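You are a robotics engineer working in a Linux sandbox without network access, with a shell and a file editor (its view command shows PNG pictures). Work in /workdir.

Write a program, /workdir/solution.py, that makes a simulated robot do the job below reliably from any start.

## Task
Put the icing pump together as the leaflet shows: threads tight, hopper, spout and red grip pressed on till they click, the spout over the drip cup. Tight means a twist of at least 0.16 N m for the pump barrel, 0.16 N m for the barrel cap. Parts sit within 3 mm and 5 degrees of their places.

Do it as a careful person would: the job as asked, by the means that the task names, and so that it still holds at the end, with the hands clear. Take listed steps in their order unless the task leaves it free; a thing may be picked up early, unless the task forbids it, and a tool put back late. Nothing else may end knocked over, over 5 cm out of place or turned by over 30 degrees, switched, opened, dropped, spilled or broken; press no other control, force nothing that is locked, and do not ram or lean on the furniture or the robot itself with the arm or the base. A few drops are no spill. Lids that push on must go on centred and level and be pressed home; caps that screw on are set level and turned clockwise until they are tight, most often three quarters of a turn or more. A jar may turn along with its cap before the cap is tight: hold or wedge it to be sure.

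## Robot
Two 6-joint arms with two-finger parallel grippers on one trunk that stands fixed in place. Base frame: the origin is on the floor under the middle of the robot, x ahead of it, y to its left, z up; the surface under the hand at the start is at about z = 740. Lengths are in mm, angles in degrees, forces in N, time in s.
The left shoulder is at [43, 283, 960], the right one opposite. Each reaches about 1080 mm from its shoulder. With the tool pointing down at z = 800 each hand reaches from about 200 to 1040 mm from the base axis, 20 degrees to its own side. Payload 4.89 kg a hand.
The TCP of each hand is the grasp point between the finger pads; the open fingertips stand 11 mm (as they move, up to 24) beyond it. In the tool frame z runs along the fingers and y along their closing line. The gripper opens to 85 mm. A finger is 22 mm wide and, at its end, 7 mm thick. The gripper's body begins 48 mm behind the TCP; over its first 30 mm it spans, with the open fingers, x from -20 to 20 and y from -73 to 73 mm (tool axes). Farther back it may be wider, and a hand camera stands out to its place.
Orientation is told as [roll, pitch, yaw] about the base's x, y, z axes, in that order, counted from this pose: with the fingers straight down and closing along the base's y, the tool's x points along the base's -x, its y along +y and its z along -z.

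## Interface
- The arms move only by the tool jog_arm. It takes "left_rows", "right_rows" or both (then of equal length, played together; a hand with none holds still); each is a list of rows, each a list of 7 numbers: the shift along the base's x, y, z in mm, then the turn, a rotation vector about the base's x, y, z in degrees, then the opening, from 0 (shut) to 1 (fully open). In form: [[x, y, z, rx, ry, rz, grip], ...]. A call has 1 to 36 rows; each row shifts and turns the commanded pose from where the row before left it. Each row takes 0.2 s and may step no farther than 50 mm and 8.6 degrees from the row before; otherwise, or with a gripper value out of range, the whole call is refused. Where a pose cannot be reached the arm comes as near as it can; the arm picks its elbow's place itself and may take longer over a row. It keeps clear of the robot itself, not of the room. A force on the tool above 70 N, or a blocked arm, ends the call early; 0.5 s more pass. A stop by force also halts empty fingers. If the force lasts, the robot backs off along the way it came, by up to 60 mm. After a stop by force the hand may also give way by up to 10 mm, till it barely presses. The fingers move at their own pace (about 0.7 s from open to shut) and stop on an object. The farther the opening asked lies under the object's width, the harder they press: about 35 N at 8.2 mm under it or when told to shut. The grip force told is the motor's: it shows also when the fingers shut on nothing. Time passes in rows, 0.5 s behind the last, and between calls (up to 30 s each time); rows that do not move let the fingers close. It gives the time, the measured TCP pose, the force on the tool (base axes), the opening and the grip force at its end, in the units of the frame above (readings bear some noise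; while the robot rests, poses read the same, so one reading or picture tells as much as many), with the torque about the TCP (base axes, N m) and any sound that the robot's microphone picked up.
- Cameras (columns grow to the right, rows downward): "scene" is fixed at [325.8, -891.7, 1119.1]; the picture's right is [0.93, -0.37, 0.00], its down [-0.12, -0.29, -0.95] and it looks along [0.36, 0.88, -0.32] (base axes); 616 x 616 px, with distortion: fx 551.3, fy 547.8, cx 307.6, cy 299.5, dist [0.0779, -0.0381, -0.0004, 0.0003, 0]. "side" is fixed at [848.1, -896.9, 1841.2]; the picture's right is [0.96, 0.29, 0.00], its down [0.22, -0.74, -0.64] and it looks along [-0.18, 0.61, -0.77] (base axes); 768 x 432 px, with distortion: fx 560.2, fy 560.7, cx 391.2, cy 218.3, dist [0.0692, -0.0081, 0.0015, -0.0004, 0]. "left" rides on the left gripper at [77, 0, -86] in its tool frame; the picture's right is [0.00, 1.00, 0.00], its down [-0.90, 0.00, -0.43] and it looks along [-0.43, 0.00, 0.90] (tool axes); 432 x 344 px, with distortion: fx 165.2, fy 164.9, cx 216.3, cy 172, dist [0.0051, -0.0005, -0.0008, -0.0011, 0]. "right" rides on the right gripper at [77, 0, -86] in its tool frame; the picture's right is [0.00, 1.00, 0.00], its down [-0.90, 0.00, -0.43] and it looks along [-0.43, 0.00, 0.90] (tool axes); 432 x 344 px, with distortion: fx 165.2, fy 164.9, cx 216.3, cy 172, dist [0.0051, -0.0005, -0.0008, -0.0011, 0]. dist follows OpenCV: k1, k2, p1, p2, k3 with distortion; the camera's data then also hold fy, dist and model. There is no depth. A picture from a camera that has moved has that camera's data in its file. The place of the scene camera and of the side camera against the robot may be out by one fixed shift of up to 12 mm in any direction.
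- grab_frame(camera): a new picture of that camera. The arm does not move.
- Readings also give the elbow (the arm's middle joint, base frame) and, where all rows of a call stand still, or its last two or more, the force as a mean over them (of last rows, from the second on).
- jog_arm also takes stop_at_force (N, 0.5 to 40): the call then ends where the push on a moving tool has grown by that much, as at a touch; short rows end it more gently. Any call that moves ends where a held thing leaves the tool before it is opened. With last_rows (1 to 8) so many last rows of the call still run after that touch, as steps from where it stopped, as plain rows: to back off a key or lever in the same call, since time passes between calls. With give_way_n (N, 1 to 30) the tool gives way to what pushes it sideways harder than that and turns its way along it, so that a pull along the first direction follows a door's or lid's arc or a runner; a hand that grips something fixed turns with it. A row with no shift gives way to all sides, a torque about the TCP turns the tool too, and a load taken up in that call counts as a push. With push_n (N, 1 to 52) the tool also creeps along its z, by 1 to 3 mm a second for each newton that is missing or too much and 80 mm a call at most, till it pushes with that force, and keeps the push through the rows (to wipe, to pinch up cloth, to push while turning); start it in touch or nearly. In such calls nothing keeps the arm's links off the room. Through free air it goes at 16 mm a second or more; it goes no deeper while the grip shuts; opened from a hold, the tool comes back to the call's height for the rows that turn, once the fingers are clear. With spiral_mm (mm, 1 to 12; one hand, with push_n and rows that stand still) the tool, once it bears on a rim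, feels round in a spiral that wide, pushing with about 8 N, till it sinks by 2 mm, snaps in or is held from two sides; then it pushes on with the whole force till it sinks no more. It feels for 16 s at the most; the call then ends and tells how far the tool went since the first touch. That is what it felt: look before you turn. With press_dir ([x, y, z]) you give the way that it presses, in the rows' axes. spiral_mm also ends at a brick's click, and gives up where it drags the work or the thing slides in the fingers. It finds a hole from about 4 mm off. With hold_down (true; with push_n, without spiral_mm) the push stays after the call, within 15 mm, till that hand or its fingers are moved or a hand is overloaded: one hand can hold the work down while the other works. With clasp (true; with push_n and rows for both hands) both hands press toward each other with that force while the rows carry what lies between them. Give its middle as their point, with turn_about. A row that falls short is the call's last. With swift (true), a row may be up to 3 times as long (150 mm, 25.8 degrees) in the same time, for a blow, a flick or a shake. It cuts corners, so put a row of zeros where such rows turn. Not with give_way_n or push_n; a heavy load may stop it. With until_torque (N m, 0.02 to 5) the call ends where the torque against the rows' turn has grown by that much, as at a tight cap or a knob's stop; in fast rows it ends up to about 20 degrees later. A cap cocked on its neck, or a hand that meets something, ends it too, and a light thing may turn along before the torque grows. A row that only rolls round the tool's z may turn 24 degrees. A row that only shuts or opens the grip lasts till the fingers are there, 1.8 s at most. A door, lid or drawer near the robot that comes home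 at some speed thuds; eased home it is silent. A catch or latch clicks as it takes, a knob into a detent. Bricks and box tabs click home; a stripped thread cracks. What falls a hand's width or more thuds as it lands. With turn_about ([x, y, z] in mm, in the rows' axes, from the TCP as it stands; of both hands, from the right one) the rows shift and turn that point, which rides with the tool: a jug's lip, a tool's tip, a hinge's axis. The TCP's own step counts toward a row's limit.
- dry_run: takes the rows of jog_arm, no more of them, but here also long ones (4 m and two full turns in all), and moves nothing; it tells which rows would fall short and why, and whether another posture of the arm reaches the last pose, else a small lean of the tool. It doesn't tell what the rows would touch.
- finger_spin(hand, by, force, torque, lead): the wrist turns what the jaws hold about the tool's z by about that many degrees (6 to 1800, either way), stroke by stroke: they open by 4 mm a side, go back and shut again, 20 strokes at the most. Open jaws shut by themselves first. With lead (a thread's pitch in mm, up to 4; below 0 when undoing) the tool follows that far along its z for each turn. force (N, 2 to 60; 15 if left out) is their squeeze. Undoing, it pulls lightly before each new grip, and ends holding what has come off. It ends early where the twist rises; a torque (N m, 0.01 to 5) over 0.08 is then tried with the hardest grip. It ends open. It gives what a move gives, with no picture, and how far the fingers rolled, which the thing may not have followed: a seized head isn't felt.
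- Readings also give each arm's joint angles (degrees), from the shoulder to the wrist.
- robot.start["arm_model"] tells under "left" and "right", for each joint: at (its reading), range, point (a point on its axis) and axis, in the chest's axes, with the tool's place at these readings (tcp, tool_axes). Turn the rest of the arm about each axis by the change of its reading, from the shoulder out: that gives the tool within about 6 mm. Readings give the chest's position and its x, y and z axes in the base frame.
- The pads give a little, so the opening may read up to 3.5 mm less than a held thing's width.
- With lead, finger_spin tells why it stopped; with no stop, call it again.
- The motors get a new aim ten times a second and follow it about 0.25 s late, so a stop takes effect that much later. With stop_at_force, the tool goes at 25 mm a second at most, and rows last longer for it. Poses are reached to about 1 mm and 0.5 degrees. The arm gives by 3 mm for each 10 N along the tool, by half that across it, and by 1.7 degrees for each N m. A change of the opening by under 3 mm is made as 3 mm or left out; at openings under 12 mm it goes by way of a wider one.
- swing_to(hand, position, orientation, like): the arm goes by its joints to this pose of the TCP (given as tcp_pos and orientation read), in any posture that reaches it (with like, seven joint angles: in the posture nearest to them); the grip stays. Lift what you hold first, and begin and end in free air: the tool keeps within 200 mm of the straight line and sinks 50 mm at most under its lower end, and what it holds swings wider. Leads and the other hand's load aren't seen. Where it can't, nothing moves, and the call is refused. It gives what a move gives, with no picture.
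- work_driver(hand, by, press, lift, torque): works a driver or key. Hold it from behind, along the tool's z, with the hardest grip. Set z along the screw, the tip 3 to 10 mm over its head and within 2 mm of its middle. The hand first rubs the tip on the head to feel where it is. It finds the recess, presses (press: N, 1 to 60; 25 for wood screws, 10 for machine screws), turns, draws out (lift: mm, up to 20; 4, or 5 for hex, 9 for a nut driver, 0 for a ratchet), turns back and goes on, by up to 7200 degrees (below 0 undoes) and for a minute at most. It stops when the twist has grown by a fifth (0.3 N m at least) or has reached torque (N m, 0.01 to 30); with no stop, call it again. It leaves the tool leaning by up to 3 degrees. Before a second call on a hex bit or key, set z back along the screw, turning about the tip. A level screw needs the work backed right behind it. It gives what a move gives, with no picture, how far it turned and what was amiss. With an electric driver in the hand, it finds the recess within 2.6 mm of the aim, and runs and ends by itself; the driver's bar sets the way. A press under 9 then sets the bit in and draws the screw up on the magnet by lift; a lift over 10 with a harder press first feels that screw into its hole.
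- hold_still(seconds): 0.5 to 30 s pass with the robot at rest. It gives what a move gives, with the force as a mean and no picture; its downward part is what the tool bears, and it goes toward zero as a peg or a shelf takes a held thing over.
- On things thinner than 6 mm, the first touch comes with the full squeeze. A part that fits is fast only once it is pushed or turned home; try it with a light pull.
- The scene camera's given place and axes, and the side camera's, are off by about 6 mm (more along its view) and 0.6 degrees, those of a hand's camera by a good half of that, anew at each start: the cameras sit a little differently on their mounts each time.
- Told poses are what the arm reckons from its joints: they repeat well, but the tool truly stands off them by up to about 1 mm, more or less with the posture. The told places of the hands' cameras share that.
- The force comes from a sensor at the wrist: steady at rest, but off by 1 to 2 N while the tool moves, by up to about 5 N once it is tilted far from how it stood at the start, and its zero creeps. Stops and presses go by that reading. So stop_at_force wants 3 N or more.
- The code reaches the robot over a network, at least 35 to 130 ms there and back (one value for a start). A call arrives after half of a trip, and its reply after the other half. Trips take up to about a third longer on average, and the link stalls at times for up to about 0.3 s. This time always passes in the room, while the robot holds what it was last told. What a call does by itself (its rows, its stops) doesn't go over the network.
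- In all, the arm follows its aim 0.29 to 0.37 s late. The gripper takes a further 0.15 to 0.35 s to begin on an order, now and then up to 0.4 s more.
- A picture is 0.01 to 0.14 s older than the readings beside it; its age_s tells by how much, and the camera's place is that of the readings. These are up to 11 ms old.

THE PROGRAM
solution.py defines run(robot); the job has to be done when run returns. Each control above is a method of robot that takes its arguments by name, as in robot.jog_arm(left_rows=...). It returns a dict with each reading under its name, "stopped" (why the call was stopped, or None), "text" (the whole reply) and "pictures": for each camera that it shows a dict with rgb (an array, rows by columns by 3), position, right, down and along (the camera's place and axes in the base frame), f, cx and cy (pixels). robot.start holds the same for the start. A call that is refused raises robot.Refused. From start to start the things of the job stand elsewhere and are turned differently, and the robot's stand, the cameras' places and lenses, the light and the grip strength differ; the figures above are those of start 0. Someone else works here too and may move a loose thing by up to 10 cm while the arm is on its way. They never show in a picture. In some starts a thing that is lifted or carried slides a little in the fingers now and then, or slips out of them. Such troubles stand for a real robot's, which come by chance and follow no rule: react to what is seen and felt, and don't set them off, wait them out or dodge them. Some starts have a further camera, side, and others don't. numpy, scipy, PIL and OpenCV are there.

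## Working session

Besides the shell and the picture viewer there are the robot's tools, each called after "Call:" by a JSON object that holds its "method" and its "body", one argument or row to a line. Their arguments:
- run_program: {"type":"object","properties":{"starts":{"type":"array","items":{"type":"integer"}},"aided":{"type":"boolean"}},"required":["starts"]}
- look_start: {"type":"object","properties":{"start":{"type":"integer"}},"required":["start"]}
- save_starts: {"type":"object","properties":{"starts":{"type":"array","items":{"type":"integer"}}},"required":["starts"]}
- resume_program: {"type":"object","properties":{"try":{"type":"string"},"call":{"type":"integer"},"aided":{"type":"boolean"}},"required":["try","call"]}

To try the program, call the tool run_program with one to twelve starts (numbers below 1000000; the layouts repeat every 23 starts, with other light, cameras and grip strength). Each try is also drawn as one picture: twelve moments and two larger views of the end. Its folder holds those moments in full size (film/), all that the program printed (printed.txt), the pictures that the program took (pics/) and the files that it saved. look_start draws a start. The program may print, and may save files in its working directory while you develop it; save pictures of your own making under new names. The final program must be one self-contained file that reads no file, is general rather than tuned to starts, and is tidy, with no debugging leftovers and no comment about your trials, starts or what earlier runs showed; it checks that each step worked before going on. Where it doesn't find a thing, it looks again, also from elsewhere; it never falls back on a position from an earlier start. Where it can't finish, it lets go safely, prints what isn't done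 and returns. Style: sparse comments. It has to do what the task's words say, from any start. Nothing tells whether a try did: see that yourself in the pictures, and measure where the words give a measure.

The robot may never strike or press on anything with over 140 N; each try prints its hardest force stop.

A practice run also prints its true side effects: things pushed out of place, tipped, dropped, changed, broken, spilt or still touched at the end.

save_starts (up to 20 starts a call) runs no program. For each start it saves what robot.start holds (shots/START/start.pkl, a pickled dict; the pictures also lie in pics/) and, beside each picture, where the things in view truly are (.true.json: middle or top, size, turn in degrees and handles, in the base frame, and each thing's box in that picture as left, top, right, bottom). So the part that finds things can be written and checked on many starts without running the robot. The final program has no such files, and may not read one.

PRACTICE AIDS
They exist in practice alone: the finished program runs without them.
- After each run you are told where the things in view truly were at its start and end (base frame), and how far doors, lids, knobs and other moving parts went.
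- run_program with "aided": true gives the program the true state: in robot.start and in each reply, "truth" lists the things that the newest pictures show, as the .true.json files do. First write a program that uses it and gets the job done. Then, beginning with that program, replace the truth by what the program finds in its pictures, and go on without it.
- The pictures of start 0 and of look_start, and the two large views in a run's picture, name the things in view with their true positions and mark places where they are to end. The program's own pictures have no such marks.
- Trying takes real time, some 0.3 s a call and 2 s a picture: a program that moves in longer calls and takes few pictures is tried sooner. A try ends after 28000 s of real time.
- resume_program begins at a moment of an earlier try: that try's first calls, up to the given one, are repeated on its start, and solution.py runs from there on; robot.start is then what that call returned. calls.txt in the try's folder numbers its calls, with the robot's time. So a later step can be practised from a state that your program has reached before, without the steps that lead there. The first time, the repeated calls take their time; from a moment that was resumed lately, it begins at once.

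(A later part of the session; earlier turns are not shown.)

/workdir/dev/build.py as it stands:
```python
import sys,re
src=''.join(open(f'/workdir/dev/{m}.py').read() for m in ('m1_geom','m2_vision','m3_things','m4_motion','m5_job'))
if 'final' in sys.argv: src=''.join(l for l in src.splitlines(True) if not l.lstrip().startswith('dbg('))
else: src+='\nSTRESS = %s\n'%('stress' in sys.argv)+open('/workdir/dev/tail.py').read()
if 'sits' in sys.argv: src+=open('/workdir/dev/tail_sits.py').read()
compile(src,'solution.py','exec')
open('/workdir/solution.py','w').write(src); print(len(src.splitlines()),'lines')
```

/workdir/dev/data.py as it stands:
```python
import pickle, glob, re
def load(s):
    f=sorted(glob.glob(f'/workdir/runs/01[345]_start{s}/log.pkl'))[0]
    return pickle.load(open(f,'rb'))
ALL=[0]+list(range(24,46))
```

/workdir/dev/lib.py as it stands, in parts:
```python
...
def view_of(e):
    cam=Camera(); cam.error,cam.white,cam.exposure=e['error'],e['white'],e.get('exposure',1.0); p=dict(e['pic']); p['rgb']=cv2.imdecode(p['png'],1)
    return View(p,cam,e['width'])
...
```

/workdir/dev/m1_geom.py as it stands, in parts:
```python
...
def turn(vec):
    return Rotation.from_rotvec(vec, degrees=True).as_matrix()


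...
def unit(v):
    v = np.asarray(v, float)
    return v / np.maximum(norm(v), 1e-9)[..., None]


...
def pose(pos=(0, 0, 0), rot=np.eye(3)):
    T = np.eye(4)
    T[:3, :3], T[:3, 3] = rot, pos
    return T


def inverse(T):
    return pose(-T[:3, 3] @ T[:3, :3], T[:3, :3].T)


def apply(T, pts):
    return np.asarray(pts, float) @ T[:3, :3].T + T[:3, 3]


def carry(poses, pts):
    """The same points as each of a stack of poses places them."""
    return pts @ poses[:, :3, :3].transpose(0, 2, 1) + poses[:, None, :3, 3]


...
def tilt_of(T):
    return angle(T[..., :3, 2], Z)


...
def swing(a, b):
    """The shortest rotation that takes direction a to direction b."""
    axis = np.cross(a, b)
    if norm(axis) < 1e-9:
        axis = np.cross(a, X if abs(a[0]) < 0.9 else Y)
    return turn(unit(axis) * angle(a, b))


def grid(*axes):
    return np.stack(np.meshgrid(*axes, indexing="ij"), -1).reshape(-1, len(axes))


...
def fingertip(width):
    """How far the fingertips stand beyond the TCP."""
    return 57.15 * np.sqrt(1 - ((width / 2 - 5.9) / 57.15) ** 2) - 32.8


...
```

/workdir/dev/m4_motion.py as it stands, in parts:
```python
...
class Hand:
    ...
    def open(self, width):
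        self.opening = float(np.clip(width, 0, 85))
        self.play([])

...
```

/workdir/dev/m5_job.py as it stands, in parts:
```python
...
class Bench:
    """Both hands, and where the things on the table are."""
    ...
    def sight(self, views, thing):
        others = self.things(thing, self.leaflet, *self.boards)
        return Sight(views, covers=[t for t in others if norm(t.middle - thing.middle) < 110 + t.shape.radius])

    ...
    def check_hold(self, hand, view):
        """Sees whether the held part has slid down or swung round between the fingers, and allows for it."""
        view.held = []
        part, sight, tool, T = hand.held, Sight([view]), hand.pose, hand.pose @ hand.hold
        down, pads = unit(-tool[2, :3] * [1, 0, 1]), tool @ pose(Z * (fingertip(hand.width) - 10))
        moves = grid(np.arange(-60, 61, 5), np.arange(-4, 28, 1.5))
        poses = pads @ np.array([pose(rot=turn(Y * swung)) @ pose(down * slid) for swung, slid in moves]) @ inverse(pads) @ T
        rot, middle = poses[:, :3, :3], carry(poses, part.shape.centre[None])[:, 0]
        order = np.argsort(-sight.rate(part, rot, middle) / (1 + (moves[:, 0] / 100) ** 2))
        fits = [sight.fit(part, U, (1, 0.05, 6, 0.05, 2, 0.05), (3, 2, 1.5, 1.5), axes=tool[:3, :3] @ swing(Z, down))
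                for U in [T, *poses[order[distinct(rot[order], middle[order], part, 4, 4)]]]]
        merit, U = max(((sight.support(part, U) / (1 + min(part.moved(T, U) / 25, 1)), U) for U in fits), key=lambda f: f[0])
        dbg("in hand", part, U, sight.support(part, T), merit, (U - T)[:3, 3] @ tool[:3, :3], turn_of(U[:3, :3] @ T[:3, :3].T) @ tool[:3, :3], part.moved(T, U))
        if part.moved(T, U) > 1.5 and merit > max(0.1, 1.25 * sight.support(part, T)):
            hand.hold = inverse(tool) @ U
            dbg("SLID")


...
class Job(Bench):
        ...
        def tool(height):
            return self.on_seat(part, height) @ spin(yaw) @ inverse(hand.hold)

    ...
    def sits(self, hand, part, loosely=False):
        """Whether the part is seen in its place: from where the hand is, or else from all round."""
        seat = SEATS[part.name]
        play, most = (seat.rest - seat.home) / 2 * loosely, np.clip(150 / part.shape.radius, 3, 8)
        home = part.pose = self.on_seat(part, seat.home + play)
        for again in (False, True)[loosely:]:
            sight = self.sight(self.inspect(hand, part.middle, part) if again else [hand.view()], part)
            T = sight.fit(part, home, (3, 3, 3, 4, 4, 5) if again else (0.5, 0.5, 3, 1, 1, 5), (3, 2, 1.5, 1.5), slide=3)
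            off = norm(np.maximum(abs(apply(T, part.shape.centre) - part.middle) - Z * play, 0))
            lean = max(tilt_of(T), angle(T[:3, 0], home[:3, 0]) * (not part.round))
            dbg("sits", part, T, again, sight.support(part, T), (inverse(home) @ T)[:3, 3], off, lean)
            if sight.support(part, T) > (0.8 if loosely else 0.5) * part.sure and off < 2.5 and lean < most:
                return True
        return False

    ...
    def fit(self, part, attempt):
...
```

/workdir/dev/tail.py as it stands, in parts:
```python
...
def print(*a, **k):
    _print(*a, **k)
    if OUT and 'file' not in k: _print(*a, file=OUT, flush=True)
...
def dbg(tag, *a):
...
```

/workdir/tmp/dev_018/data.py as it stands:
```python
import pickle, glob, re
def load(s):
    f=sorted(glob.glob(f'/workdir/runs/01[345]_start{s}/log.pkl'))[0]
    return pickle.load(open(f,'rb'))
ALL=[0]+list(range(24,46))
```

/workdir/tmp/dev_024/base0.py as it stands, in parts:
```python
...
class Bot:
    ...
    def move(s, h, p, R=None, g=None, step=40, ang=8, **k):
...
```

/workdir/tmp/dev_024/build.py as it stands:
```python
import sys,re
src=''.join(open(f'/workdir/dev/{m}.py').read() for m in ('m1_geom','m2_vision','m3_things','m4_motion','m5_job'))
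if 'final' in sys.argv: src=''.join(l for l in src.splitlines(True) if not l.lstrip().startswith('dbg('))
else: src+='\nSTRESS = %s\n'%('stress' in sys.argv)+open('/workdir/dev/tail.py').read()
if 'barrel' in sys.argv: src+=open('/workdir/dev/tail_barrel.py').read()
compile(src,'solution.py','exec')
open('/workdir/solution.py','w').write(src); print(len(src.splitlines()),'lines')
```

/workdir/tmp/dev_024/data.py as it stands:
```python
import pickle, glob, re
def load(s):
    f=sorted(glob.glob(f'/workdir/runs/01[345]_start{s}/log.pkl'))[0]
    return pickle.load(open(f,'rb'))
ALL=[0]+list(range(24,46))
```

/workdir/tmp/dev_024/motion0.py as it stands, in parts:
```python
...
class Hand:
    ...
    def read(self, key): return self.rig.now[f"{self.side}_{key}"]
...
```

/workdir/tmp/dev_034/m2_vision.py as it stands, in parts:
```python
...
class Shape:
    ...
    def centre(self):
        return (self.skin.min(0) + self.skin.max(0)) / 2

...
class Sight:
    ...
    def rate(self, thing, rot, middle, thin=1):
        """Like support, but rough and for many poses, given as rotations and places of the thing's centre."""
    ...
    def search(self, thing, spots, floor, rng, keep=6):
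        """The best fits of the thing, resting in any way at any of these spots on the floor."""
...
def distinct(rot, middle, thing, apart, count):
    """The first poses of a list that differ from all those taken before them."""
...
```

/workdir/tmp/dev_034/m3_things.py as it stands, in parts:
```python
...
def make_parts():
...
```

```bash
cd /workdir; grep -h "sits lid" runs/034*/dbg.txt | grep True | cut -c1-170; cat > dev/t_hold5.py <<'E'
from lib import *
import types
P=make_parts(); D=pickle.load(open('/workdir/tmp/inhand2.pkl','rb')); R=[]
def cen(n,T): return apply(T,[0,-32.5,39.5] if n=='spout' else P[n].shape.centre)
import lib; lib.dbg=lambda *a:None
t0=time.time()
for d in D[int(sys.argv[2])::2]:
    h=types.SimpleNamespace(held=P[d['name']],pose=d['tool'],hold=d['hold'],width=d['width']); t=d['truth']; A=d['tool'][:3,:3]
    Bench.check_hold(None,h,view_of(d)); out=[d['tool']@d['hold'],d['tool']@h.hold]
    R.append(dict(run=d['run'],n=d['n'],name=d['name'],err=[(cen(d['name'],U)-t['centre'])@A for U in out],tilt=[tilt_of(U) for U in out],tt=t['tilt'],tooltilt=180-tilt_of(d['tool']),acc=h.hold is not d['hold']))
pickle.dump(R,open('/workdir/tmp/hold_%s_%s.pkl'%tuple(sys.argv[1:3]),'wb')); print(time.time()-t0)
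E
cat > dev/t_hold6.py <<'E'
import pickle,sys,numpy as np
np.set_printoptions(precision=1,suppress=True,linewidth=200)
V={v:{(r['run'],r['n']):r for k in '01' for r in pickle.load(open(f'/workdir/tmp/hold_{v}_{k}.pkl','rb'))} for v in sys.argv[1:]}
n=np.linalg.norm
for v,R in V.items():
    e=np.array([n(r['err'][1]) for r in R.values()]); print(v,len(e),'>3',(e>3).sum(),'>5',(e>5).sum(),'>10',(e>10).sum(),'mean',e.mean().round(2))
for k,r in sorted(V[sys.argv[1]].items()):
    es=[V[v][k] for v in V]
    if max(n(x['err'][1]) for x in es)>4.5: print(k,r['name'],'before',r['err'][0],'tilt %.0f true %.0f tool %.0f'%(r['tilt'][0],r['tt'],r['tooltilt']),*['| %s t%.0f'%(x['err'][1],x['tilt'][1]) for x in es])
E
export OMP_NUM_THREADS=1; (python dev/t_hold5.py a 0 & python dev/t_hold5.py a 1; wait); python dev/t_hold6.py a
```

```text
  [502 p158 1405s] sits lid [554.   58.  895.5] t0 {err [-0.   0.   0.5] 0} True 0.61 [ 0.01 -0.04  0.48] 0.49 0.43
  [498 p161 1377s] sits lid [705.3  30.2 894.9] t0 {err [ 0.3  0.2 -0.1] 0} True 0.60 [ 0.66 -0.33 -0.04] 0.70 0.41
  [537 p168 1466s] sits lid [582.2 115.5 895.3] t1 {err [-0.8 -0.5  0.3] 1} True 0.53 [-1.12  0.14  0.27] 1.41 1.12
  [533 p167 1490s] sits lid [620.5  -1.  894.7] t0 {err [ 0.5 -0.  -0.3] 0} True 0.65 [-0.08 -0.68 -0.27] 0.77 0.19
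  [590 p183 1615s] sits lid [498.5  34.7 894.9] t1 {err [ 0.5 -0.3 -0.1] 1} True 0.55 [-0.17 -0.1  -0.09] 0.40 0.86
  [547 p173 1511s] sits lid [657.9  94.6 895.4] t0 {err [-1.1 -0.4  0.4] 0} True 0.63 [ 0.74 -0.    0.38] 0.75 0.43
  [485 p154 1327s] sits lid [658.9  32.8 895.8] t0 {err [-0.1 -0.2  0.8] 0} True 0.50 [0.2  0.47 0.77] 0.94 0.23
  [544 p172 1430s] sits lid [649.9 -46.7 895.1] t1 {err [-0.1  0.3  0.1] 1} True 0.52 [ 0.39 -0.55  0.15] 0.44 1.44
  [560 p176 1572s] sits lid [746.6 106.  895.9] t0 {err [-0.4 -0.  -1.1] 0} True 0.62 [ 0.18 -0.07  0.91] 0.92 0.20
12.423544883728027
12.449933767318726
a 181 >3 27 >5 15 >10 9 mean 2.35
('019_start48', 37) barrel before [24.2 -0.2  3.5] tilt 0 true 0 tool 60 | [24.2 -0.2  3.5] t0
('024_start235', 126) spout before [ 6.9 20.4  1.8] tilt 0 true 28 tool 0 | [-5.2 20.4  4.1] t19
('024_start235', 127) spout before [ 5.4 25.2  4.9] tilt 0 true 33 tool 0 | [-9.8 25.2 14.9] t20
('024_start235', 128) spout before [ 4.3 26.7  5.1] tilt 0 true 34 tool 0 | [ 4.3 26.7  5.1] t0
('024_start235', 129) spout before [ 1.5 28.1  0.7] tilt 0 true 33 tool 0 | [ 1.5 28.1  0.7] t0
('024_start235', 137) spout before [ 4.6 -0.8 -5.4] tilt 0 true 0 tool 45 | [ 4.6 -0.8 -5.4] t0
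('024_start240', 75) inlet valve before [ 9.5 -0.2  4.7] tilt 0 true 1 tool 1 | [ 0.5 -0.2  8.3] t21
('024_start240', 105) spout before [-2.3 -0.4 -3. ] tilt 0 true 1 tool 60 | [-0.8 -0.4 -5. ] t5
('024_start244', 47) piston before [-1.1 -0.2 -4.6] tilt 0 true 0 tool 0 | [-1.1 -0.2 -4.6] t0
('024_start244', 107) spout before [15.4 -0.2  0.3] tilt 0 true 1 tool 60 | [15.4 -0.2  0.3] t0
('024_start245', 126) hopper before [ 2.2 -0.  -6.2] tilt 0 true 2 tool 3 | [ 2.2 -0.  -6.2] t0
('027_start278', 134) hopper before [-2.6  0.9 -9. ] tilt 30 true 29 tool 30 | [-0.3  0.9 -6. ] t30
('027_start283', 106) spout before [-0.7 -0.2 -3.2] tilt 0 true 1 tool 0 | [-2.5 -0.2  7.4] t0
('027_start294', 107) spout before [ -6.1   0.4 -10.1] tilt 0 true 2 tool 60 | [ -6.1   0.4 -10.1] t0
('034_start511', 42) barrel before [ 16.8  -0.3 -10.1] tilt 0 true 0 tool 0 | [  9.7  -0.3 -11.9] t13
('034_start511', 43) barrel before [17.   0.3 -9.4] tilt 1 true 1 tool 13 | [13.3  0.3 -9.6] t12
('034_start511', 64) piston before [-3.1 -0.3 -9. ] tilt 0 true 12 tool 0 | [ 4.  -0.3 -2.2] t8
('034_start511', 65) piston before [ 4.4  0.  -1.6] tilt 0 true 4 tool 8 | [ 4.4  0.  -1.6] t0
```

```bash
cd /workdir; export OMP_NUM_THREADS=1
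mk(){ rm -rf tmp/v_$1; mkdir tmp/v_$1; cp dev/m?_*.py tmp/v_$1/; }
mk b; mk c
python - <<'E'
def sub(path, old, new):
    s=open(path).read(); assert s.count(old)==1,(path,old); open(path,'w').write(s.replace(old,new))
old1='''        moves = grid(np.arange(-60, 61, 5), np.arange(-4, 28, 1.5))
        poses = pads @ np.array([pose(rot=turn(Y * swung)) @ pose(down * slid) for swung, slid in moves]) @ inverse(pads) @ T
        rot, middle = poses[:, :3, :3], carry(poses, part.shape.centre[None])[:, 0]
        order = np.argsort(-sight.rate(part, rot, middle) / (1 + (moves[:, 0] / 100) ** 2))
        fits = [sight.fit(part, U, (1, 0.05, 6, 0.05, 2, 0.05), (3, 2, 1.5, 1.5), axes=tool[:3, :3] @ swing(Z, down))
                for U in [T, *poses[order[distinct(rot[order], middle[order], part, 4, 4)]]]]
'''
sub('tmp/v_b/m5_job.py',old1,'''        moves = np.vstack([grid(np.arange(-60, 61, 5), [0], [0], np.arange(-4, 28, 1.5)),
                           grid([0], np.arange(-26, 27, 2), [0], np.arange(-4, 28, 1.5))])
        axes = swing(Z, down)
        poses = pads @ np.array([pose(rot=turn(Y * move[0])) @ pose(axes @ move[1:]) for move in moves]) @ inverse(pads) @ T
        rot, middle = poses[:, :3, :3], carry(poses, part.shape.centre[None])[:, 0]
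        order = np.argsort(-sight.rate(part, rot, middle) / (1 + (moves[:, 0] / 100) ** 2 + (moves[:, 1] / 60) ** 2))
        fits = [sight.fit(part, U, (1, 0.05, 6, 0.05, 2, 0.05), (3, 2, 1.5, 1.5), axes=tool[:3, :3] @ axes)
                for U in [T, *poses[order[distinct(rot[order], middle[order], part, 6, 4)]]]]
''')
sub('tmp/v_c/m5_job.py',old1,'''        moves = grid(np.arange(-60, 61, 5), np.arange(-24, 25, 3), [0], np.arange(-4, 28, 1.5))
        axes = swing(Z, down)
        poses = pads @ np.array([pose(rot=turn(Y * move[0])) @ pose(axes @ move[1:]) for move in moves]) @ inverse(pads) @ T
        rot, middle = poses[:, :3, :3], carry(poses, part.shape.centre[None])[:, 0]
        order = np.argsort(-sight.rate(part, rot, middle) / (1 + (moves[:, 0] / 100) ** 2 + (moves[:, 1] / 60) ** 2))
        fits = [sight.fit(part, U, (1, 0.05, 6, 0.05, 2, 0.05), (3, 2, 1.5, 1.5), axes=tool[:3, :3] @ axes)
                for U in [T, *poses[order[distinct(rot[order], middle[order], part, 8, 4)]]]]
''')
E
grep -n "def distinct" -A14 dev/m2_vision.py; grep -n "def rate" -A32 dev/m2_vision.py; grep -n "def support" -A25 dev/m2_vision.py
for v in b c; do (SRC=/workdir/tmp/v_$v python dev/t_hold5.py $v 0 & SRC=/workdir/tmp/v_$v python dev/t_hold5.py $v 1; wait); done; python dev/t_hold6.py a b c
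```

```text
389:def distinct(rot, middle, thing, apart, count):
390-    """The first poses of a list that differ from all those taken before them."""
391-    taken, left = [], np.ones(len(rot), bool)
392-    while left.any() and len(taken) < count:
393-        i = left.argmax()
394-        taken.append(i)
395-        alike = dot(rot[:, :, thing.telling], rot[i, :, thing.telling]) > 0.85
396-        left &= ~(alike & (norm(middle - middle[i]) < apart) & (dot(rot[:, :, 2], rot[i, :, 2]) > 0.85))
397-    return taken
321:    def rate(self, thing, rot, middle, thin=1):
322-        """Like support, but rough and for many poses, given as rotations and places of the thing's centre."""
323-        shape = thing.shape
324-        tree, table = shape.sketches
325-        hits, total, tinted, tried = np.zeros((4, len(rot)), np.float32)
326-        for view, free in self.views:
327-            centre = np.float32(apply(inverse(view.place), middle))
328-            near = (centre[:, 2] > 30) & (norm(centre) < 330 + 1.5 * shape.radius)
329-            near = np.flatnonzero(near & (abs(view.pixels(centre) - view.size / 2) < view.size * 0.6).all(1))
330-            for i in np.array_split(near, len(near) // 4000 + 1):
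331-                R, c = np.float32(rot[i].transpose(0, 2, 1) @ view.place[:3, :3]), centre[i, None]
332-                edge = table[tree.query(-unit((R @ c.transpose(0, 2, 1))[..., 0]))[1]][:, :, ::thin]
333-                pts = (edge[:, 0] - np.float32(shape.centre)) @ R + c
334-                uv = view.pixels(pts)
335-                ok = view.at(free, uv)
336-                hits[i] += (view.at(view.response, uv, view.bins(view.pixels(pts + edge[:, 1] @ R) - uv)) * ok).sum(1)
337-                total[i] += ok.sum(1)
338-                uv = view.pixels(np.float32(thing.core[::thin] - shape.centre) @ R + c)
339-                ok = view.at(free, uv)
340-                tinted[i] += (view.at(view.tint(thing.colour), uv) & ok).sum(1)
341-                tried[i] += ok.sum(1)
342-        return (hits / 100 / (total + 48 / thin) + 0.1) * np.minimum(1, tinted / (tried + 1) / 0.7)
343-
344-    def likely(self, thing, spots):
345-        """For each spot, how much of the thing's colour and how many edges the views show round it."""
346-        tinted, busy, seen = np.zeros((3, len(spots)))
347-        for view, free in self.views:
348-            uv, far = view.project(spots), (spots - view.eye) @ view.place[:3, 2]
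349-            ok = view.at(free, uv) & (far > 30) & (norm(spots - view.eye) < 330 + thing.shape.radius)
350-            blur = (int(thing.shape.radius * 1.2) | 1,) * 2
351-            tinted += ok * view.at(cv2.blur(np.float32(view.tint(thing.colour) & free), blur), uv)
352-            busy += ok * view.at(cv2.blur(np.float32(view.response.max(0) * free), blur), uv)
353-            seen += ok
291:    def support(self, thing, T):
292-        """The share of the outline that lies on edges, lessened where the colour is wrong or little is seen."""
293-        hits, total, tinted = 0.0, 0.0, []
294-        for view, free in self.views:
295-            _, _, off, weight = view.edges(thing.shape, T, free, self.covers, 1.5)
296-            hits, total = hits + (weight * np.exp(-(off / 0.9) ** 2)).sum(), total + len(off)
297-            uv = view.project(apply(T, thing.core))
298-            tinted += list(view.at(view.tint(thing.colour), uv)[view.at(free, uv)])
299-        return hits / (total + 2 * min(thing.shape.radius, 50)) * min(1.0, sum(tinted) / (len(tinted) + 1) / 0.6)
300-
301-    def best(self, thing, fits):
302-        """The best of these fits, where one that accounts for more edges counts for more."""
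303-        def length(T):
304-            return sum(len(thing.shape.outline(apply(inverse(T), view.eye), 2)[0]) for view, _ in self.views)
305-        return max(fits, key=lambda fit: fit[0] * length(fit[1]) ** 0.5)
306-
307-    def settle(self, thing, T, floor, slide=0):
308-        """Fits the thing as it can rest near T, leaning or flat on the floor: support, pose and whether it is flat."""
309-        shape = thing.shape
310-        T = self.fit(thing, T, (9, 9, 9, 4, 4, 6), (3, 2, 1.5, 1.5), slide)
311-        gap = floor.gap(apply(T, shape.skin))
312-        fits = [(self.support(thing, T) / (1 + (gap / (15 if gap > 0 else 8)) ** 2), T, False)]
313-        if abs(T[2, 2]) > 0.85:
314-            rot, middle = swing(T[:3, 2], Z * np.sign(T[2, 2])) @ T[:3, :3], apply(T, shape.centre)
315-            F = pose(middle - rot @ shape.centre, rot)
316-            F = self.fit(thing, shifted(F, -Z * floor.gap(apply(F, shape.skin))), (9, 9, 0.05, 0.01, 0.01, 6), (3, 2, 1.5, 1.5))
12.505938291549683
13.07695198059082
22.93122673034668
23.052128076553345
a 181 >3 27 >5 15 >10 9 mean 2.35
b 181 >3 27 >5 14 >10 6 mean 2.13
c 181 >3 27 >5 15 >10 6 mean 2.15
('017_start36', 96) cup before [-0.1  0.1 -0. ] tilt 0 true 0 tool 0 | [-0.1  0.1 -2.6] t2 | [-5.5  0.1  4.5] t2 | [-0.7  0.1 -2. ] t2
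('017_start44', 60) collar before [ 0.  -0.   0.5] tilt 30 true 150 tool 15 | [ 2.5 -0.   2.5] t47 | [ 2.5 -0.   2.5] t47 | [ 8.5 -0.  -5.6] t42
('019_start48', 37) barrel before [24.2 -0.2  3.5] tilt 0 true 0 tool 60 | [24.2 -0.2  3.5] t0 | [ 0.2 -0.3  0.7] t1 | [ 0.1 -0.3  0.8] t1
('024_start235', 42) barrel before [-18.4   0.4  -3.5] tilt 0 true 42 tool 0 | [-0.7  0.5 -1. ] t42 | [-0.7  0.5 -1. ] t42 | [-3.4  0.4  3.7] t44
('024_start235', 126) spout before [ 6.9 20.4  1.8] tilt 0 true 28 tool 0 | [-5.2 20.4  4.1] t19 | [-5.2 20.4  4.1] t19 | [-3.8 20.4  5.2] t23
('024_start235', 127) spout before [ 5.4 25.2  4.9] tilt 0 true 33 tool 0 | [-9.8 25.2 14.9] t20 | [-9.8 25.2 14.9] t20 | [ 5.4 25.2  4.9] t0
('024_start235', 128) spout before [ 4.3 26.7  5.1] tilt 0 true 34 tool 0 | [ 4.3 26.7  5.1] t0 | [ 4.3 26.7  5.1] t0 | [ 4.3 26.7  5.1] t0
('024_start235', 129) spout before [ 1.5 28.1  0.7] tilt 0 true 33 tool 0 | [ 1.5 28.1  0.7] t0 | [ 1.5 28.1  0.7] t0 | [  0.9  28.1 -15.9] t22
('024_start235', 137) spout before [ 4.6 -0.8 -5.4] tilt 0 true 0 tool 45 | [ 4.6 -0.8 -5.4] t0 | [ 4.6 -0.8 -5.4] t0 | [ 4.6 -0.8 -5.4] t0
('024_start240', 75) inlet valve before [ 9.5 -0.2  4.7] tilt 0 true 1 tool 1 | [ 0.5 -0.2  8.3] t21 | [ 1.  -0.2  7.4] t21 | [-4.3 -0.2  4.3] t3
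('024_start240', 105) spout before [-2.3 -0.4 -3. ] tilt 0 true 1 tool 60 | [-0.8 -0.4 -5. ] t5 | [-0.8 -0.4 -5. ] t5 | [-0.8 -0.4 -5. ] t5
('024_start244', 47) piston before [-1.1 -0.2 -4.6] tilt 0 true 0 tool 0 | [-1.1 -0.2 -4.6] t0 | [-1.1 -0.2 -4.6] t0 | [ 1.5 -0.3 -4.4] t0
('024_start244', 107) spout before [15.4 -0.2  0.3] tilt 0 true 1 tool 60 | [15.4 -0.2  0.3] t0 | [-3.9 -0.2 -9.8] t0 | [-8.9 -0.2 -1.8] t5
('024_start244', 130) spout before [-2.  -0.5 -4.3] tilt 0 true 3 tool 0 | [ 0.2 -0.4 -0.2] t3 | [ 2.8 -0.4 -3.8] t1 | [ 0.7 -0.4  2.2] t0
('024_start245', 126) hopper before [ 2.2 -0.  -6.2] tilt 0 true 2 tool 3 | [ 2.2 -0.  -6.2] t0 | [ 2.2 -0.  -6.2] t0 | [ 2.2 -0.  -6.2] t0
('024_start246', 58) collar before [-1.4 -0.  -0.1] tilt 30 true 150 tool 15 | [-1.4 -0.  -1.3] t36 | [-9.5 -0.   8.3] t33 | [-10.2  -0.    9.6] t36
('027_start278', 134) hopper before [-2.6  0.9 -9. ] tilt 30 true 29 tool 30 | [-0.3  0.9 -6. ] t30 | [-1.1  0.9 -0.3] t29 | [-0.6  0.9 -0.2] t30
('027_start283', 106) spout before [-0.7 -0.2 -3.2] tilt 0 true 1 tool 0 | [-2.5 -0.2  7.4] t0 | [-2.5 -0.2  7.4] t0 | [-2.5 -0.2  7.4] t0
('027_start294', 107) spout before [ -6.1   0.4 -10.1] tilt 0 true 2 tool 60 | [ -6.1   0.4 -10.1] t0 | [-1.9  0.4  2. ] t2 | [-1.9  0.4  1.8] t3
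('034_start511', 42) barrel before [ 16.8  -0.3 -10.1] tilt 0 true 0 tool 0 | [  9.7  -0.3 -11.9] t13 | [ 0.7 -0.3 -1.1] t0 | [ 0.5 -0.4 -0.8] t0
('034_start511', 43) barrel before [17.   0.3 -9.4] tilt 1 true 1 tool 13 | [13.3  0.3 -9.6] t12 | [ 0.8  0.3 -1.4] t1 | [ 5.7  0.3 -6.6] t4
('034_start511', 64) piston before [-3.1 -0.3 -9. ] tilt 0 true 12 tool 0 | [ 4.  -0.3 -2.2] t8 | [ 3.3 -0.3 -3.9] t10 | [ 5.7 -0.3 -3.3] t6
('034_start511', 65) piston before [ 4.4  0.  -1.6] tilt 0 true 4 tool 8 | [ 4.4  0.  -1.6] t0 | [ 4.4  0.  -1.6] t0 | [ 4.4  0.  -1.6] t0
('034_start562', 114) cup before [-0.5 -0.4 -0.2] tilt 0 true 0 tool 0 | [-1.2 -0.4  1.4] t6 | [-5.9 -0.4  4. ] t0 | [-0.5 -0.4 -0.2] t0
```

```bash
cd /workdir; export OMP_NUM_THREADS=1
python - <<'E'
def sub(path, old, new):
    s=open(path).read(); assert s.count(old)==1,(path,old); open(path,'w').write(s.replace(old,new))
m5='dev/m5_job.py'
s=open(m5).read(); a=s.index('        down, pads = unit('); b=s.index('        merit, U = max(')
s=s[:a]+'''        axes, pads = swing(Z, unit(-tool[2, :3] * [1, 0, 1])), tool @ pose(Z * (fingertip(hand.width) - 10))
        slides, aside = np.arange(-4, 28, 1.5), np.arange(-26, 27, 2) if part.shape.radius > 35 else [0]
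        moves = np.vstack([grid(np.arange(-60, 61, 5), [0], [0], slides), grid([0], aside, [0], slides)])
        poses = pads @ np.array([pose(rot=turn(Y * move[0])) @ pose(axes @ move[1:]) for move in moves]) @ inverse(pads) @ T
        rot, middle = poses[:, :3, :3], carry(poses, part.shape.centre[None])[:, 0]
        order = np.argsort(-sight.rate(part, rot, middle) / (1 + (moves[:, 0] / 100) ** 2 + (moves[:, 1] / 60) ** 2))
        fits = [sight.fit(part, U, (1, 0.05, 6, 0.05, 2, 0.05), (3, 2, 1.5, 1.5), axes=tool[:3, :3] @ axes)
                for U in [T, *poses[order[distinct(rot[order], middle[order], part, 4, 4)]]]]
'''+s[b:]
open(m5,'w').write(s)
sub(m5,'has slid down or swung round between the fingers','has slid or swung round between the fingers')
sub(m5,'for again in (False, True)[loosely:]:','for again in (False, True)[loosely or part.name == "lid":]:')
E
rm -rf tmp/v_e; mkdir tmp/v_e; cp dev/m?_*.py tmp/v_e/; sed -i 's/part, 4, 4)\]\]\]\]/part, 4, 6)]]]]/' tmp/v_e/m5_job.py
(python dev/t_hold5.py d 0 & python dev/t_hold5.py d 1; wait); (SRC=/workdir/tmp/v_e python dev/t_hold5.py e 0 & SRC=/workdir/tmp/v_e python dev/t_hold5.py e 1; wait); python dev/t_hold6.py a d e | grep -v start235; python -c "
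exec(open('dev/lib.py').read()); print({n:round(p.shape.radius) for n,p in make_parts().items()})"
```

```text
11.449265718460083
11.621500253677368
13.069531440734863
13.344999074935913
a 181 >3 27 >5 15 >10 9 mean 2.35
d 181 >3 23 >5 11 >10 5 mean 1.99
e 181 >3 23 >5 10 >10 5 mean 1.97
('019_start48', 37) barrel before [24.2 -0.2  3.5] tilt 0 true 0 tool 60 | [24.2 -0.2  3.5] t0 | [ 0.2 -0.3  0.7] t1 | [ 0.2 -0.3  0.7] t1
('024_start240', 75) inlet valve before [ 9.5 -0.2  4.7] tilt 0 true 1 tool 1 | [ 0.5 -0.2  8.3] t21 | [ 0.5 -0.2  8.3] t21 | [ 2.1 -0.2  5. ] t21
('024_start240', 105) spout before [-2.3 -0.4 -3. ] tilt 0 true 1 tool 60 | [-0.8 -0.4 -5. ] t5 | [-0.8 -0.4 -5. ] t5 | [-0.8 -0.4 -5. ] t5
('024_start244', 47) piston before [-1.1 -0.2 -4.6] tilt 0 true 0 tool 0 | [-1.1 -0.2 -4.6] t0 | [-1.1 -0.2 -4.6] t0 | [-1.1 -0.2 -4.6] t0
('024_start244', 107) spout before [15.4 -0.2  0.3] tilt 0 true 1 tool 60 | [15.4 -0.2  0.3] t0 | [-4.8 -0.2 -9. ] t0 | [-4.8 -0.2 -9. ] t0
('024_start245', 126) hopper before [ 2.2 -0.  -6.2] tilt 0 true 2 tool 3 | [ 2.2 -0.  -6.2] t0 | [ 2.2 -0.  -6.2] t0 | [ 2.2 -0.  -6.2] t0
('027_start278', 134) hopper before [-2.6  0.9 -9. ] tilt 30 true 29 tool 30 | [-0.3  0.9 -6. ] t30 | [-0.5  0.9 -0.4] t30 | [-0.5  0.9 -0.4] t30
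('027_start283', 106) spout before [-0.7 -0.2 -3.2] tilt 0 true 1 tool 0 | [-2.5 -0.2  7.4] t0 | [-2.5 -0.2  7.4] t0 | [-2.5 -0.2  7.4] t0
('027_start294', 107) spout before [ -6.1   0.4 -10.1] tilt 0 true 2 tool 60 | [ -6.1   0.4 -10.1] t0 | [-1.9  0.4  2. ] t2 | [-1.9  0.4  2. ] t2
('034_start511', 42) barrel before [ 16.8  -0.3 -10.1] tilt 0 true 0 tool 0 | [  9.7  -0.3 -11.9] t13 | [ 0.7 -0.3 -1.1] t0 | [ 0.7 -0.3 -1.1] t0
('034_start511', 43) barrel before [17.   0.3 -9.4] tilt 1 true 1 tool 13 | [13.3  0.3 -9.6] t12 | [ 0.8  0.3 -1.4] t1 | [ 0.8  0.3 -1.4] t1
('034_start511', 64) piston before [-3.1 -0.3 -9. ] tilt 0 true 12 tool 0 | [ 4.  -0.3 -2.2] t8 | [ 3.3 -0.3 -3.9] t10 | [ 4.  -0.3 -2.2] t8
('034_start511', 65) piston before [ 4.4  0.  -1.6] tilt 0 true 4 tool 8 | [ 4.4  0.  -1.6] t0 | [ 4.4  0.  -1.6] t0 | [ 4.4  0.  -1.6] t0
{'barrel': 44, 'piston': 52, 'cap': 26, 'collar': 14, 'grip': 20, 'inlet valve': 21, 'outlet valve': 20, 'ring': 26, 'cup': 29, 'spout': 62, 'hopper': 63, 'lid': 47}
```

```bash
cd /workdir; cp tmp/v_e/m5_job.py dev/m5_job.py; python dev/build.py final; awk 'length>128{print FILENAME": "FNR": "length}' solution.py; python -m pyflakes solution.py 2>&1 | head; grep -n "dbg\|snaps\|persist" solution.py; sed -n '/^# -* the job/,$p' solution.py | sed -n '1,34p;118,330p'
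```

```text
1658 lines
python3.13: No module named pyflakes
# ---------------------------------------------------------------- the job

TWIST = 0.3
MISHAPS = Trouble, ValueError, IndexError  # the last two come of a search that has nothing to choose from
PRESSES = {"grip": (30, 0), "hopper": (88, 75)}  # the height of the face to press on, and the fingers' opening


class Job(Bench):
    def __init__(self, robot):
        super().__init__(robot)
        self.clicked = []

    @property
    def todo(self):
        return [part for part in map(self.parts.get, SEATS) if part not in self.fitted]

    def listen(self, part):
        """Takes note of what has been heard during the work on this part, and tells whether it has clicked home."""
        while self.rig.heard:
            sound = self.rig.heard.pop(0)
            if sound == "pop" and self.clicked:
                loose = min(self.clicked, key=lambda other: norm(self.on_seat(other, 0) - self.on_seat(part, 0)).sum())
                self.clicked.remove(loose)
                self.fitted.pop(loose, None)
                raise Trouble(f"the {loose.name} has popped off")
            if sound != "pop" and SEATS[part.name].fixing == "press" and part not in self.clicked:
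                self.clicked.append(part)
        return part in self.clicked

    def on_seat(self, part, height):
        seat = SEATS[part.name]
        return self.base.pose @ pose([seat.x, seat.y, height])

    def seat_poses(self, part, height):
        via = goal @ pose(shape.centre, swing((hand.pose @ hand.hold)[2, :3], goal[2, :3])) @ pose(-shape.centre)
        via = shifted(via, Z * (SKIM - self.floor.gap(apply(via, shape.hull)))) @ inverse(hand.hold)
        hand.travel(shifted(goal @ inverse(hand.hold), Z * 12), room, via)
        self.check_hold(hand, hand.view())
        T = goal @ inverse(hand.hold)
        if angle(T[:3, 2], hand.aim[:3, 2]) > 8:
            hand.travel(shifted(T, Z * 12), room)
        hand.feel(shifted(T, -Z * 5), step=1.5)
        hand.let_go(hand.gripped + 11)

    def fetch(self, fitter, part, attempt):
        """Takes the part so that it can be fitted, regripping it if need be. Gives its turn on the seat."""
        doubt, unable = max(0.7, 0.85 ** (attempt // 2)), None
        for _ in range(6):
            handy = fitter.distance(part.middle) < (800 if tilt_of(part.pose) < 30 else 700)
            hand = self.other(unable) if unable else fitter if handy else self.nearest(part)
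            if hand is fitter and self.base_seen_by is not hand:
                self.locate_base(hand)
            middle, views = part.middle, self.locate(hand, part, doubt)
            if not views:
                self.hunt(part, doubt)
                continue
            grasp = self.plan(hand, fitter, part)
            if unable and not grasp:
                self.hunt(part, doubt)
            unable = not (grasp or unable) and hand
            if not grasp:
                continue
            self.pick(hand, part, grasp, views, trusting=attempt > 1 and norm(part.middle - middle) < 1.5)
            if grasp.seats:
                return heading((inverse(self.base.pose) @ grasp.goal)[:3, 0])
            self.set_down(hand, grasp.goal)
        raise Trouble("there is no way to take it")

    def insert(self, hand, part, yaw):
        """Lowers the held part on to its seat, feeling round for it if it does not go in."""
        seat = SEATS[part.name]

        def tool(height):
            return self.on_seat(part, height) @ spin(yaw) @ inverse(hand.hold)

        def left():
            return (hand.pose @ hand.hold)[2, 3] - TABLE - seat.rest

        for attempt in range(3):
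            hand.travel(tool(seat.rest + seat.lift), self.room())
            view = hand.view()
            if not self.base_is_steady(view):
                self.locate_base(hand)
                hand.travel(tool(seat.rest + seat.lift), self.room())
                view = hand.view()
            self.check_hold(hand, view)
            if angle(hand.hold[:3, 2], -Z) > 8:
                raise Trouble("it has swung round in the fingers")
            hand.go(tool(seat.clear + 7), step=6)
            hand.feel(tool(seat.rest - 4))
            if part.name == "lid":  # its bevel takes it in once it is let go; feeling round would lever the hopper off
                if left() < 9:
                    return
            elif left() > 2.2:
                hand.play([], 3, push_n=8, spiral_mm=4, press_dir=[0, 0, -1])
                hand.play([shifted(hand.aim, Z * 3)])
                hand.feel(shifted(hand.aim, -Z * (left() + 4)))
            if left() < (3 if attempt else 2.2):
                return
            hand.go(shifted(hand.aim, Z * (seat.lift - left())), step=6)
        raise Trouble("it does not go on")

    def come_over(self, hand, part, tool, opening):
        """Brings the empty hand just over a tool pose on the seated part's axis, and gives that pose."""
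        part.pose = self.on_seat(part, SEATS[part.name].rest)
        seats = self.seat_poses(part, SEATS[part.name].rest)
        goal = best_place(hand, self.room(part), seats, tool, opening, angle((seats @ tool)[:, :3, 0], hand.aim[:3, 0]) / 60)[1]
        if goal is None:
            raise Trouble("there is no room for the hand")
        hand.travel(backed(goal @ tool, 45), self.room())
        hand.open(opening)
        return goal @ tool

    def twist(self, hand, part, by, torque):
        """Turns the part from a fresh grip on its axis. Gives how far, and whether the twist stopped it."""
        hold = HOLDS[part.name][0]
        T = self.come_over(hand, part, from_above(hold, SEATS[part.name].tips), hold.width + 12)
        if hand.feel(T, 6, step=5):
            raise Trouble("the fingers met something")
        rolled, tight = 0, False
        for _ in range(3 if by > 0 else 1):
            if not tight:
                reply = hand.spin(by, torque)
                rolled, tight = rolled + abs(reply["fingers rolled"]), "twist" in (reply["stopped"] or "")
        hand.let_go(hold.width + 12)
        return rolled, tight

    def screw(self, hand, part):
        """Screws the part down until it is tight. If it gets tight without being home, it is undone again."""
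        seat = SEATS[part.name]
        rolled, tight = self.twist(hand, part, 1500, TWIST)
        if not tight:
            raise Trouble("the thread did not take")
        if abs(rolled / 360 * PITCH - (seat.rest - seat.home)) > 1.2 and not self.sits(hand, part):
            self.twist(hand, part, -min(rolled + 200, 1500), 2 * TWIST)
            raise Trouble("it is cocked on its thread")

    def push(self, hand, part):
        for force in (24, 32, 40):
            if not self.listen(part):
                hand.play([], 7, push_n=force, press_dir=[0, 0, -1])
        if not self.listen(part):
            raise Trouble("it did not click")

    def press(self, hand, part):
        """Presses the part home with the fingertips, straight along its axis."""
        height, opening = PRESSES[part.name]
        T = self.come_over(hand, part, pose(Z * (height + fingertip(opening)), DOWN), opening)
        hand.feel(backed(T, 6), step=5) or hand.feel(backed(T, -4))
        if abs(hand.pose[2, 3] - T[2, 3]) > 3.5:
            raise Trouble("it is not where it should be pressed")
        self.push(hand, part)
        hand.go(backed(hand.aim, 40), step=12)

    def sits(self, hand, part, loosely=False):
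        """Whether the part is seen in its place: from where the hand is, or else from all round."""
        seat = SEATS[part.name]
        play, most = (seat.rest - seat.home) / 2 * loosely, np.clip(150 / part.shape.radius, 3, 8)
        home = part.pose = self.on_seat(part, seat.home + play)
        for again in (False, True)[loosely or part.name == "lid":]:
            sight = self.sight(self.inspect(hand, part.middle, part) if again else [hand.view()], part)
            T = sight.fit(part, home, (3, 3, 3, 4, 4, 5) if again else (0.5, 0.5, 3, 1, 1, 5), (3, 2, 1.5, 1.5), slide=3)
            off = norm(np.maximum(abs(apply(T, part.shape.centre) - part.middle) - Z * play, 0))
            lean = max(tilt_of(T), angle(T[:3, 0], home[:3, 0]) * (not part.round))
            if sight.support(part, T) > (0.8 if loosely else 0.5) * part.sure and off < 2.5 and lean < most:
                return True
        return False

    def stayed_on(self, hand, part):
        """After trouble: whether the part is on its seat. If it is not, it will be looked for below where it was."""
        if norm((part.pose - self.on_seat(part, 0))[:2, 3]) < 12:
            return self.sits(hand, part, loosely=True)
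        part.pose = shifted(part.pose, -Z * max(0, self.floor.gap(apply(part.pose, part.shape.hull))))
        return False

    def fit(self, part, attempt):
        seat, hand = SEATS[part.name], self.fitter(part)
        pushed_in_hand = seat.fixing == "press" and part.name not in PRESSES
        if not (attempt and self.stayed_on(hand, part)) or pushed_in_hand and not self.listen(part):
            self.insert(hand, part, self.fetch(hand, part, attempt))
            if pushed_in_hand:
                self.push(hand, part)
                hand.feel(shifted(hand.aim, Z * 6), 8)
            self.listen(part)
            hand.let_go(hand.gripped + 11)
            if not seat.fixing and not self.sits(hand, part):
                raise Trouble("it is not in its place")
        if seat.fixing == "screw":
            self.screw(hand, part)
        elif part.name in PRESSES and not self.listen(part):
            self.press(hand, part)
        self.listen(part)
        part.pose = self.on_seat(part, seat.home)
        self.fitted[part] = inverse(self.base.pose) @ part.pose

    def free_hands(self):
        """After trouble: backs off, and stands down whatever is still held."""
        for hand in self.hands:
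            with suppress(*MISHAPS):
                if hand.held:
                    hand.go(shifted(hand.aim, Z * 30), step=8)
                    room, part = self.room(), hand.held
                    rest = min([np.eye(4)] + part.lying, key=lambda r: angle(r[2, :3], (hand.pose @ hand.hold)[2, :3]))
                    goals, costs = self.resting_places(hand, hand, part, room)(rest)
                    goal = best_place(hand, room, goals, inverse(hand.hold), hand.gripped + 10, costs)[1]
                    if goal is not None:
                        self.set_down(hand, goal)
            with suppress(*MISHAPS):
                if hand.held:
                    hand.feel(shifted(hand.aim, Z * (TABLE - hand.aim[2, 3])), step=5)
                    hand.let_go(hand.gripped + 11)
                elif hand.pose[2, 3] < SAFE + 80:
                    hand.go(backed(hand.aim, 40), step=10)

    def attempt(self, what, step, *args):
        try:
            step(*args)
            return True
        except MISHAPS as trouble:
            print(f"{what}: {trouble}")
            self.free_hands()
            return False

    def assemble(self):
        """Fits the parts in order, as far as it can."""
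        tries = Counter()
        if any(self.attempt("looking round", self.survey, (-30 * n, 25 * n)) for n in range(3)):
            while self.todo and tries[self.todo[0]] < 8:
                part = self.todo[0]
                self.attempt(part.name, self.fit, part, tries[part])
                tries[part] += 1
        for hand in self.hands * 2:
            self.attempt("clearing the hands", self.park, hand)


def run(robot):
    job = Job(robot)
    job.assemble()
    print("Not done: " + ", ".join(part.name for part in job.todo) if job.todo else "The pump is assembled.")
```

```bash
cd /workdir; python - <<'E'
import re,glob,collections,numpy as np
D=collections.defaultdict(list)
for f in glob.glob('runs/02[47]*/dbg.txt')+glob.glob('runs/034*/dbg.txt'):
    for l in open(f):
        m=re.search(r'sits (.+?) \[.*\} (True|False) ([\d.]+) \[.*\] ([\d.]+) ([\d.]+)$',l)
        if m: D[m[1],m[2]].append([float(m[i]) for i in (3,4,5)])
for k,v in sorted(D.items()):
    v=np.array(v); print(k,len(v),'support min',np.sort(v[:,0])[:2],'off max',np.sort(v[:,1])[-3:],'lean max',np.sort(v[:,2])[-3:])
E
```

```text
('barrel', 'True') 10 support min [0.09 0.43] off max [0.3  0.33 3.66] lean max [0.25 0.32 2.13]
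('cap', 'True') 9 support min [0.63 0.65] off max [0.29 0.3  0.51] lean max [0.46 0.95 1.03]
('collar', 'False') 29 support min [0.42 0.45] off max [1.85 2.12 2.39] lean max [0.58 0.59 0.66]
('collar', 'True') 9 support min [0.55 0.56] off max [1.   1.02 1.37] lean max [2.58 3.54 6.23]
('cup', 'False') 29 support min [0.49 0.52] off max [1.8  1.81 2.02] lean max [1.17 1.22 1.23]
('cup', 'True') 9 support min [0.62 0.72] off max [1.   1.02 1.09] lean max [0.51 0.56 0.67]
('grip', 'True') 9 support min [0.6  0.61] off max [0.63 0.77 0.82] lean max [1.61 2.63 3.18]
('hopper', 'True') 9 support min [0.36 0.45] off max [0.62 0.64 0.8 ] lean max [0.53 0.61 0.77]
('inlet valve', 'False') 29 support min [0.26 0.27] off max [2.49 3.76 6.73] lean max [0.49 0.53 0.56]
('inlet valve', 'True') 11 support min [0.31 0.35] off max [1.   1.03 1.07] lean max [1.32 1.42 1.81]
('lid', 'False') 29 support min [0.27 0.35] off max [1.7  2.06 2.72] lean max [1.27 1.33 1.61]
('lid', 'True') 10 support min [0.47 0.5 ] off max [0.94 1.16 1.41] lean max [1.12 1.44 2.32]
('outlet valve', 'False') 29 support min [0.16 0.17] off max [1.1  1.16 1.27] lean max [0.32 0.42 0.46]
('outlet valve', 'True') 11 support min [0.26 0.29] off max [1.68 1.7  3.27] lean max [2.6  2.93 5.01]
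('piston', 'False') 29 support min [0.09 0.17] off max [1.62 2.13 2.37] lean max [1.   1.06 1.08]
('piston', 'True') 12 support min [0.32 0.38] off max [1.18 1.27 1.54] lean max [0.61 0.63 0.89]
('ring', 'False') 29 support min [0.45 0.46] off max [1.67 1.8  1.96] lean max [1.08 1.09 1.21]
('ring', 'True') 9 support min [0.57 0.63] off max [1.05 1.2  1.45] lean max [1.64 1.9  1.97]
('spout', 'True') 9 support min [0.46 0.47] off max [0.66 0.68 0.99] lean max [0.68 0.73 1.11]
```

```bash
cd /workdir; mkdir -p tmp/dev_036 && cp dev/m?_*.py dev/tail*.py tmp/dev_036/; cp solution.py tmp/dev_036/solution_final.py; md5sum solution.py
```

```text
fdcc8cd8cf13200abef4473739999d0d  solution.py
```

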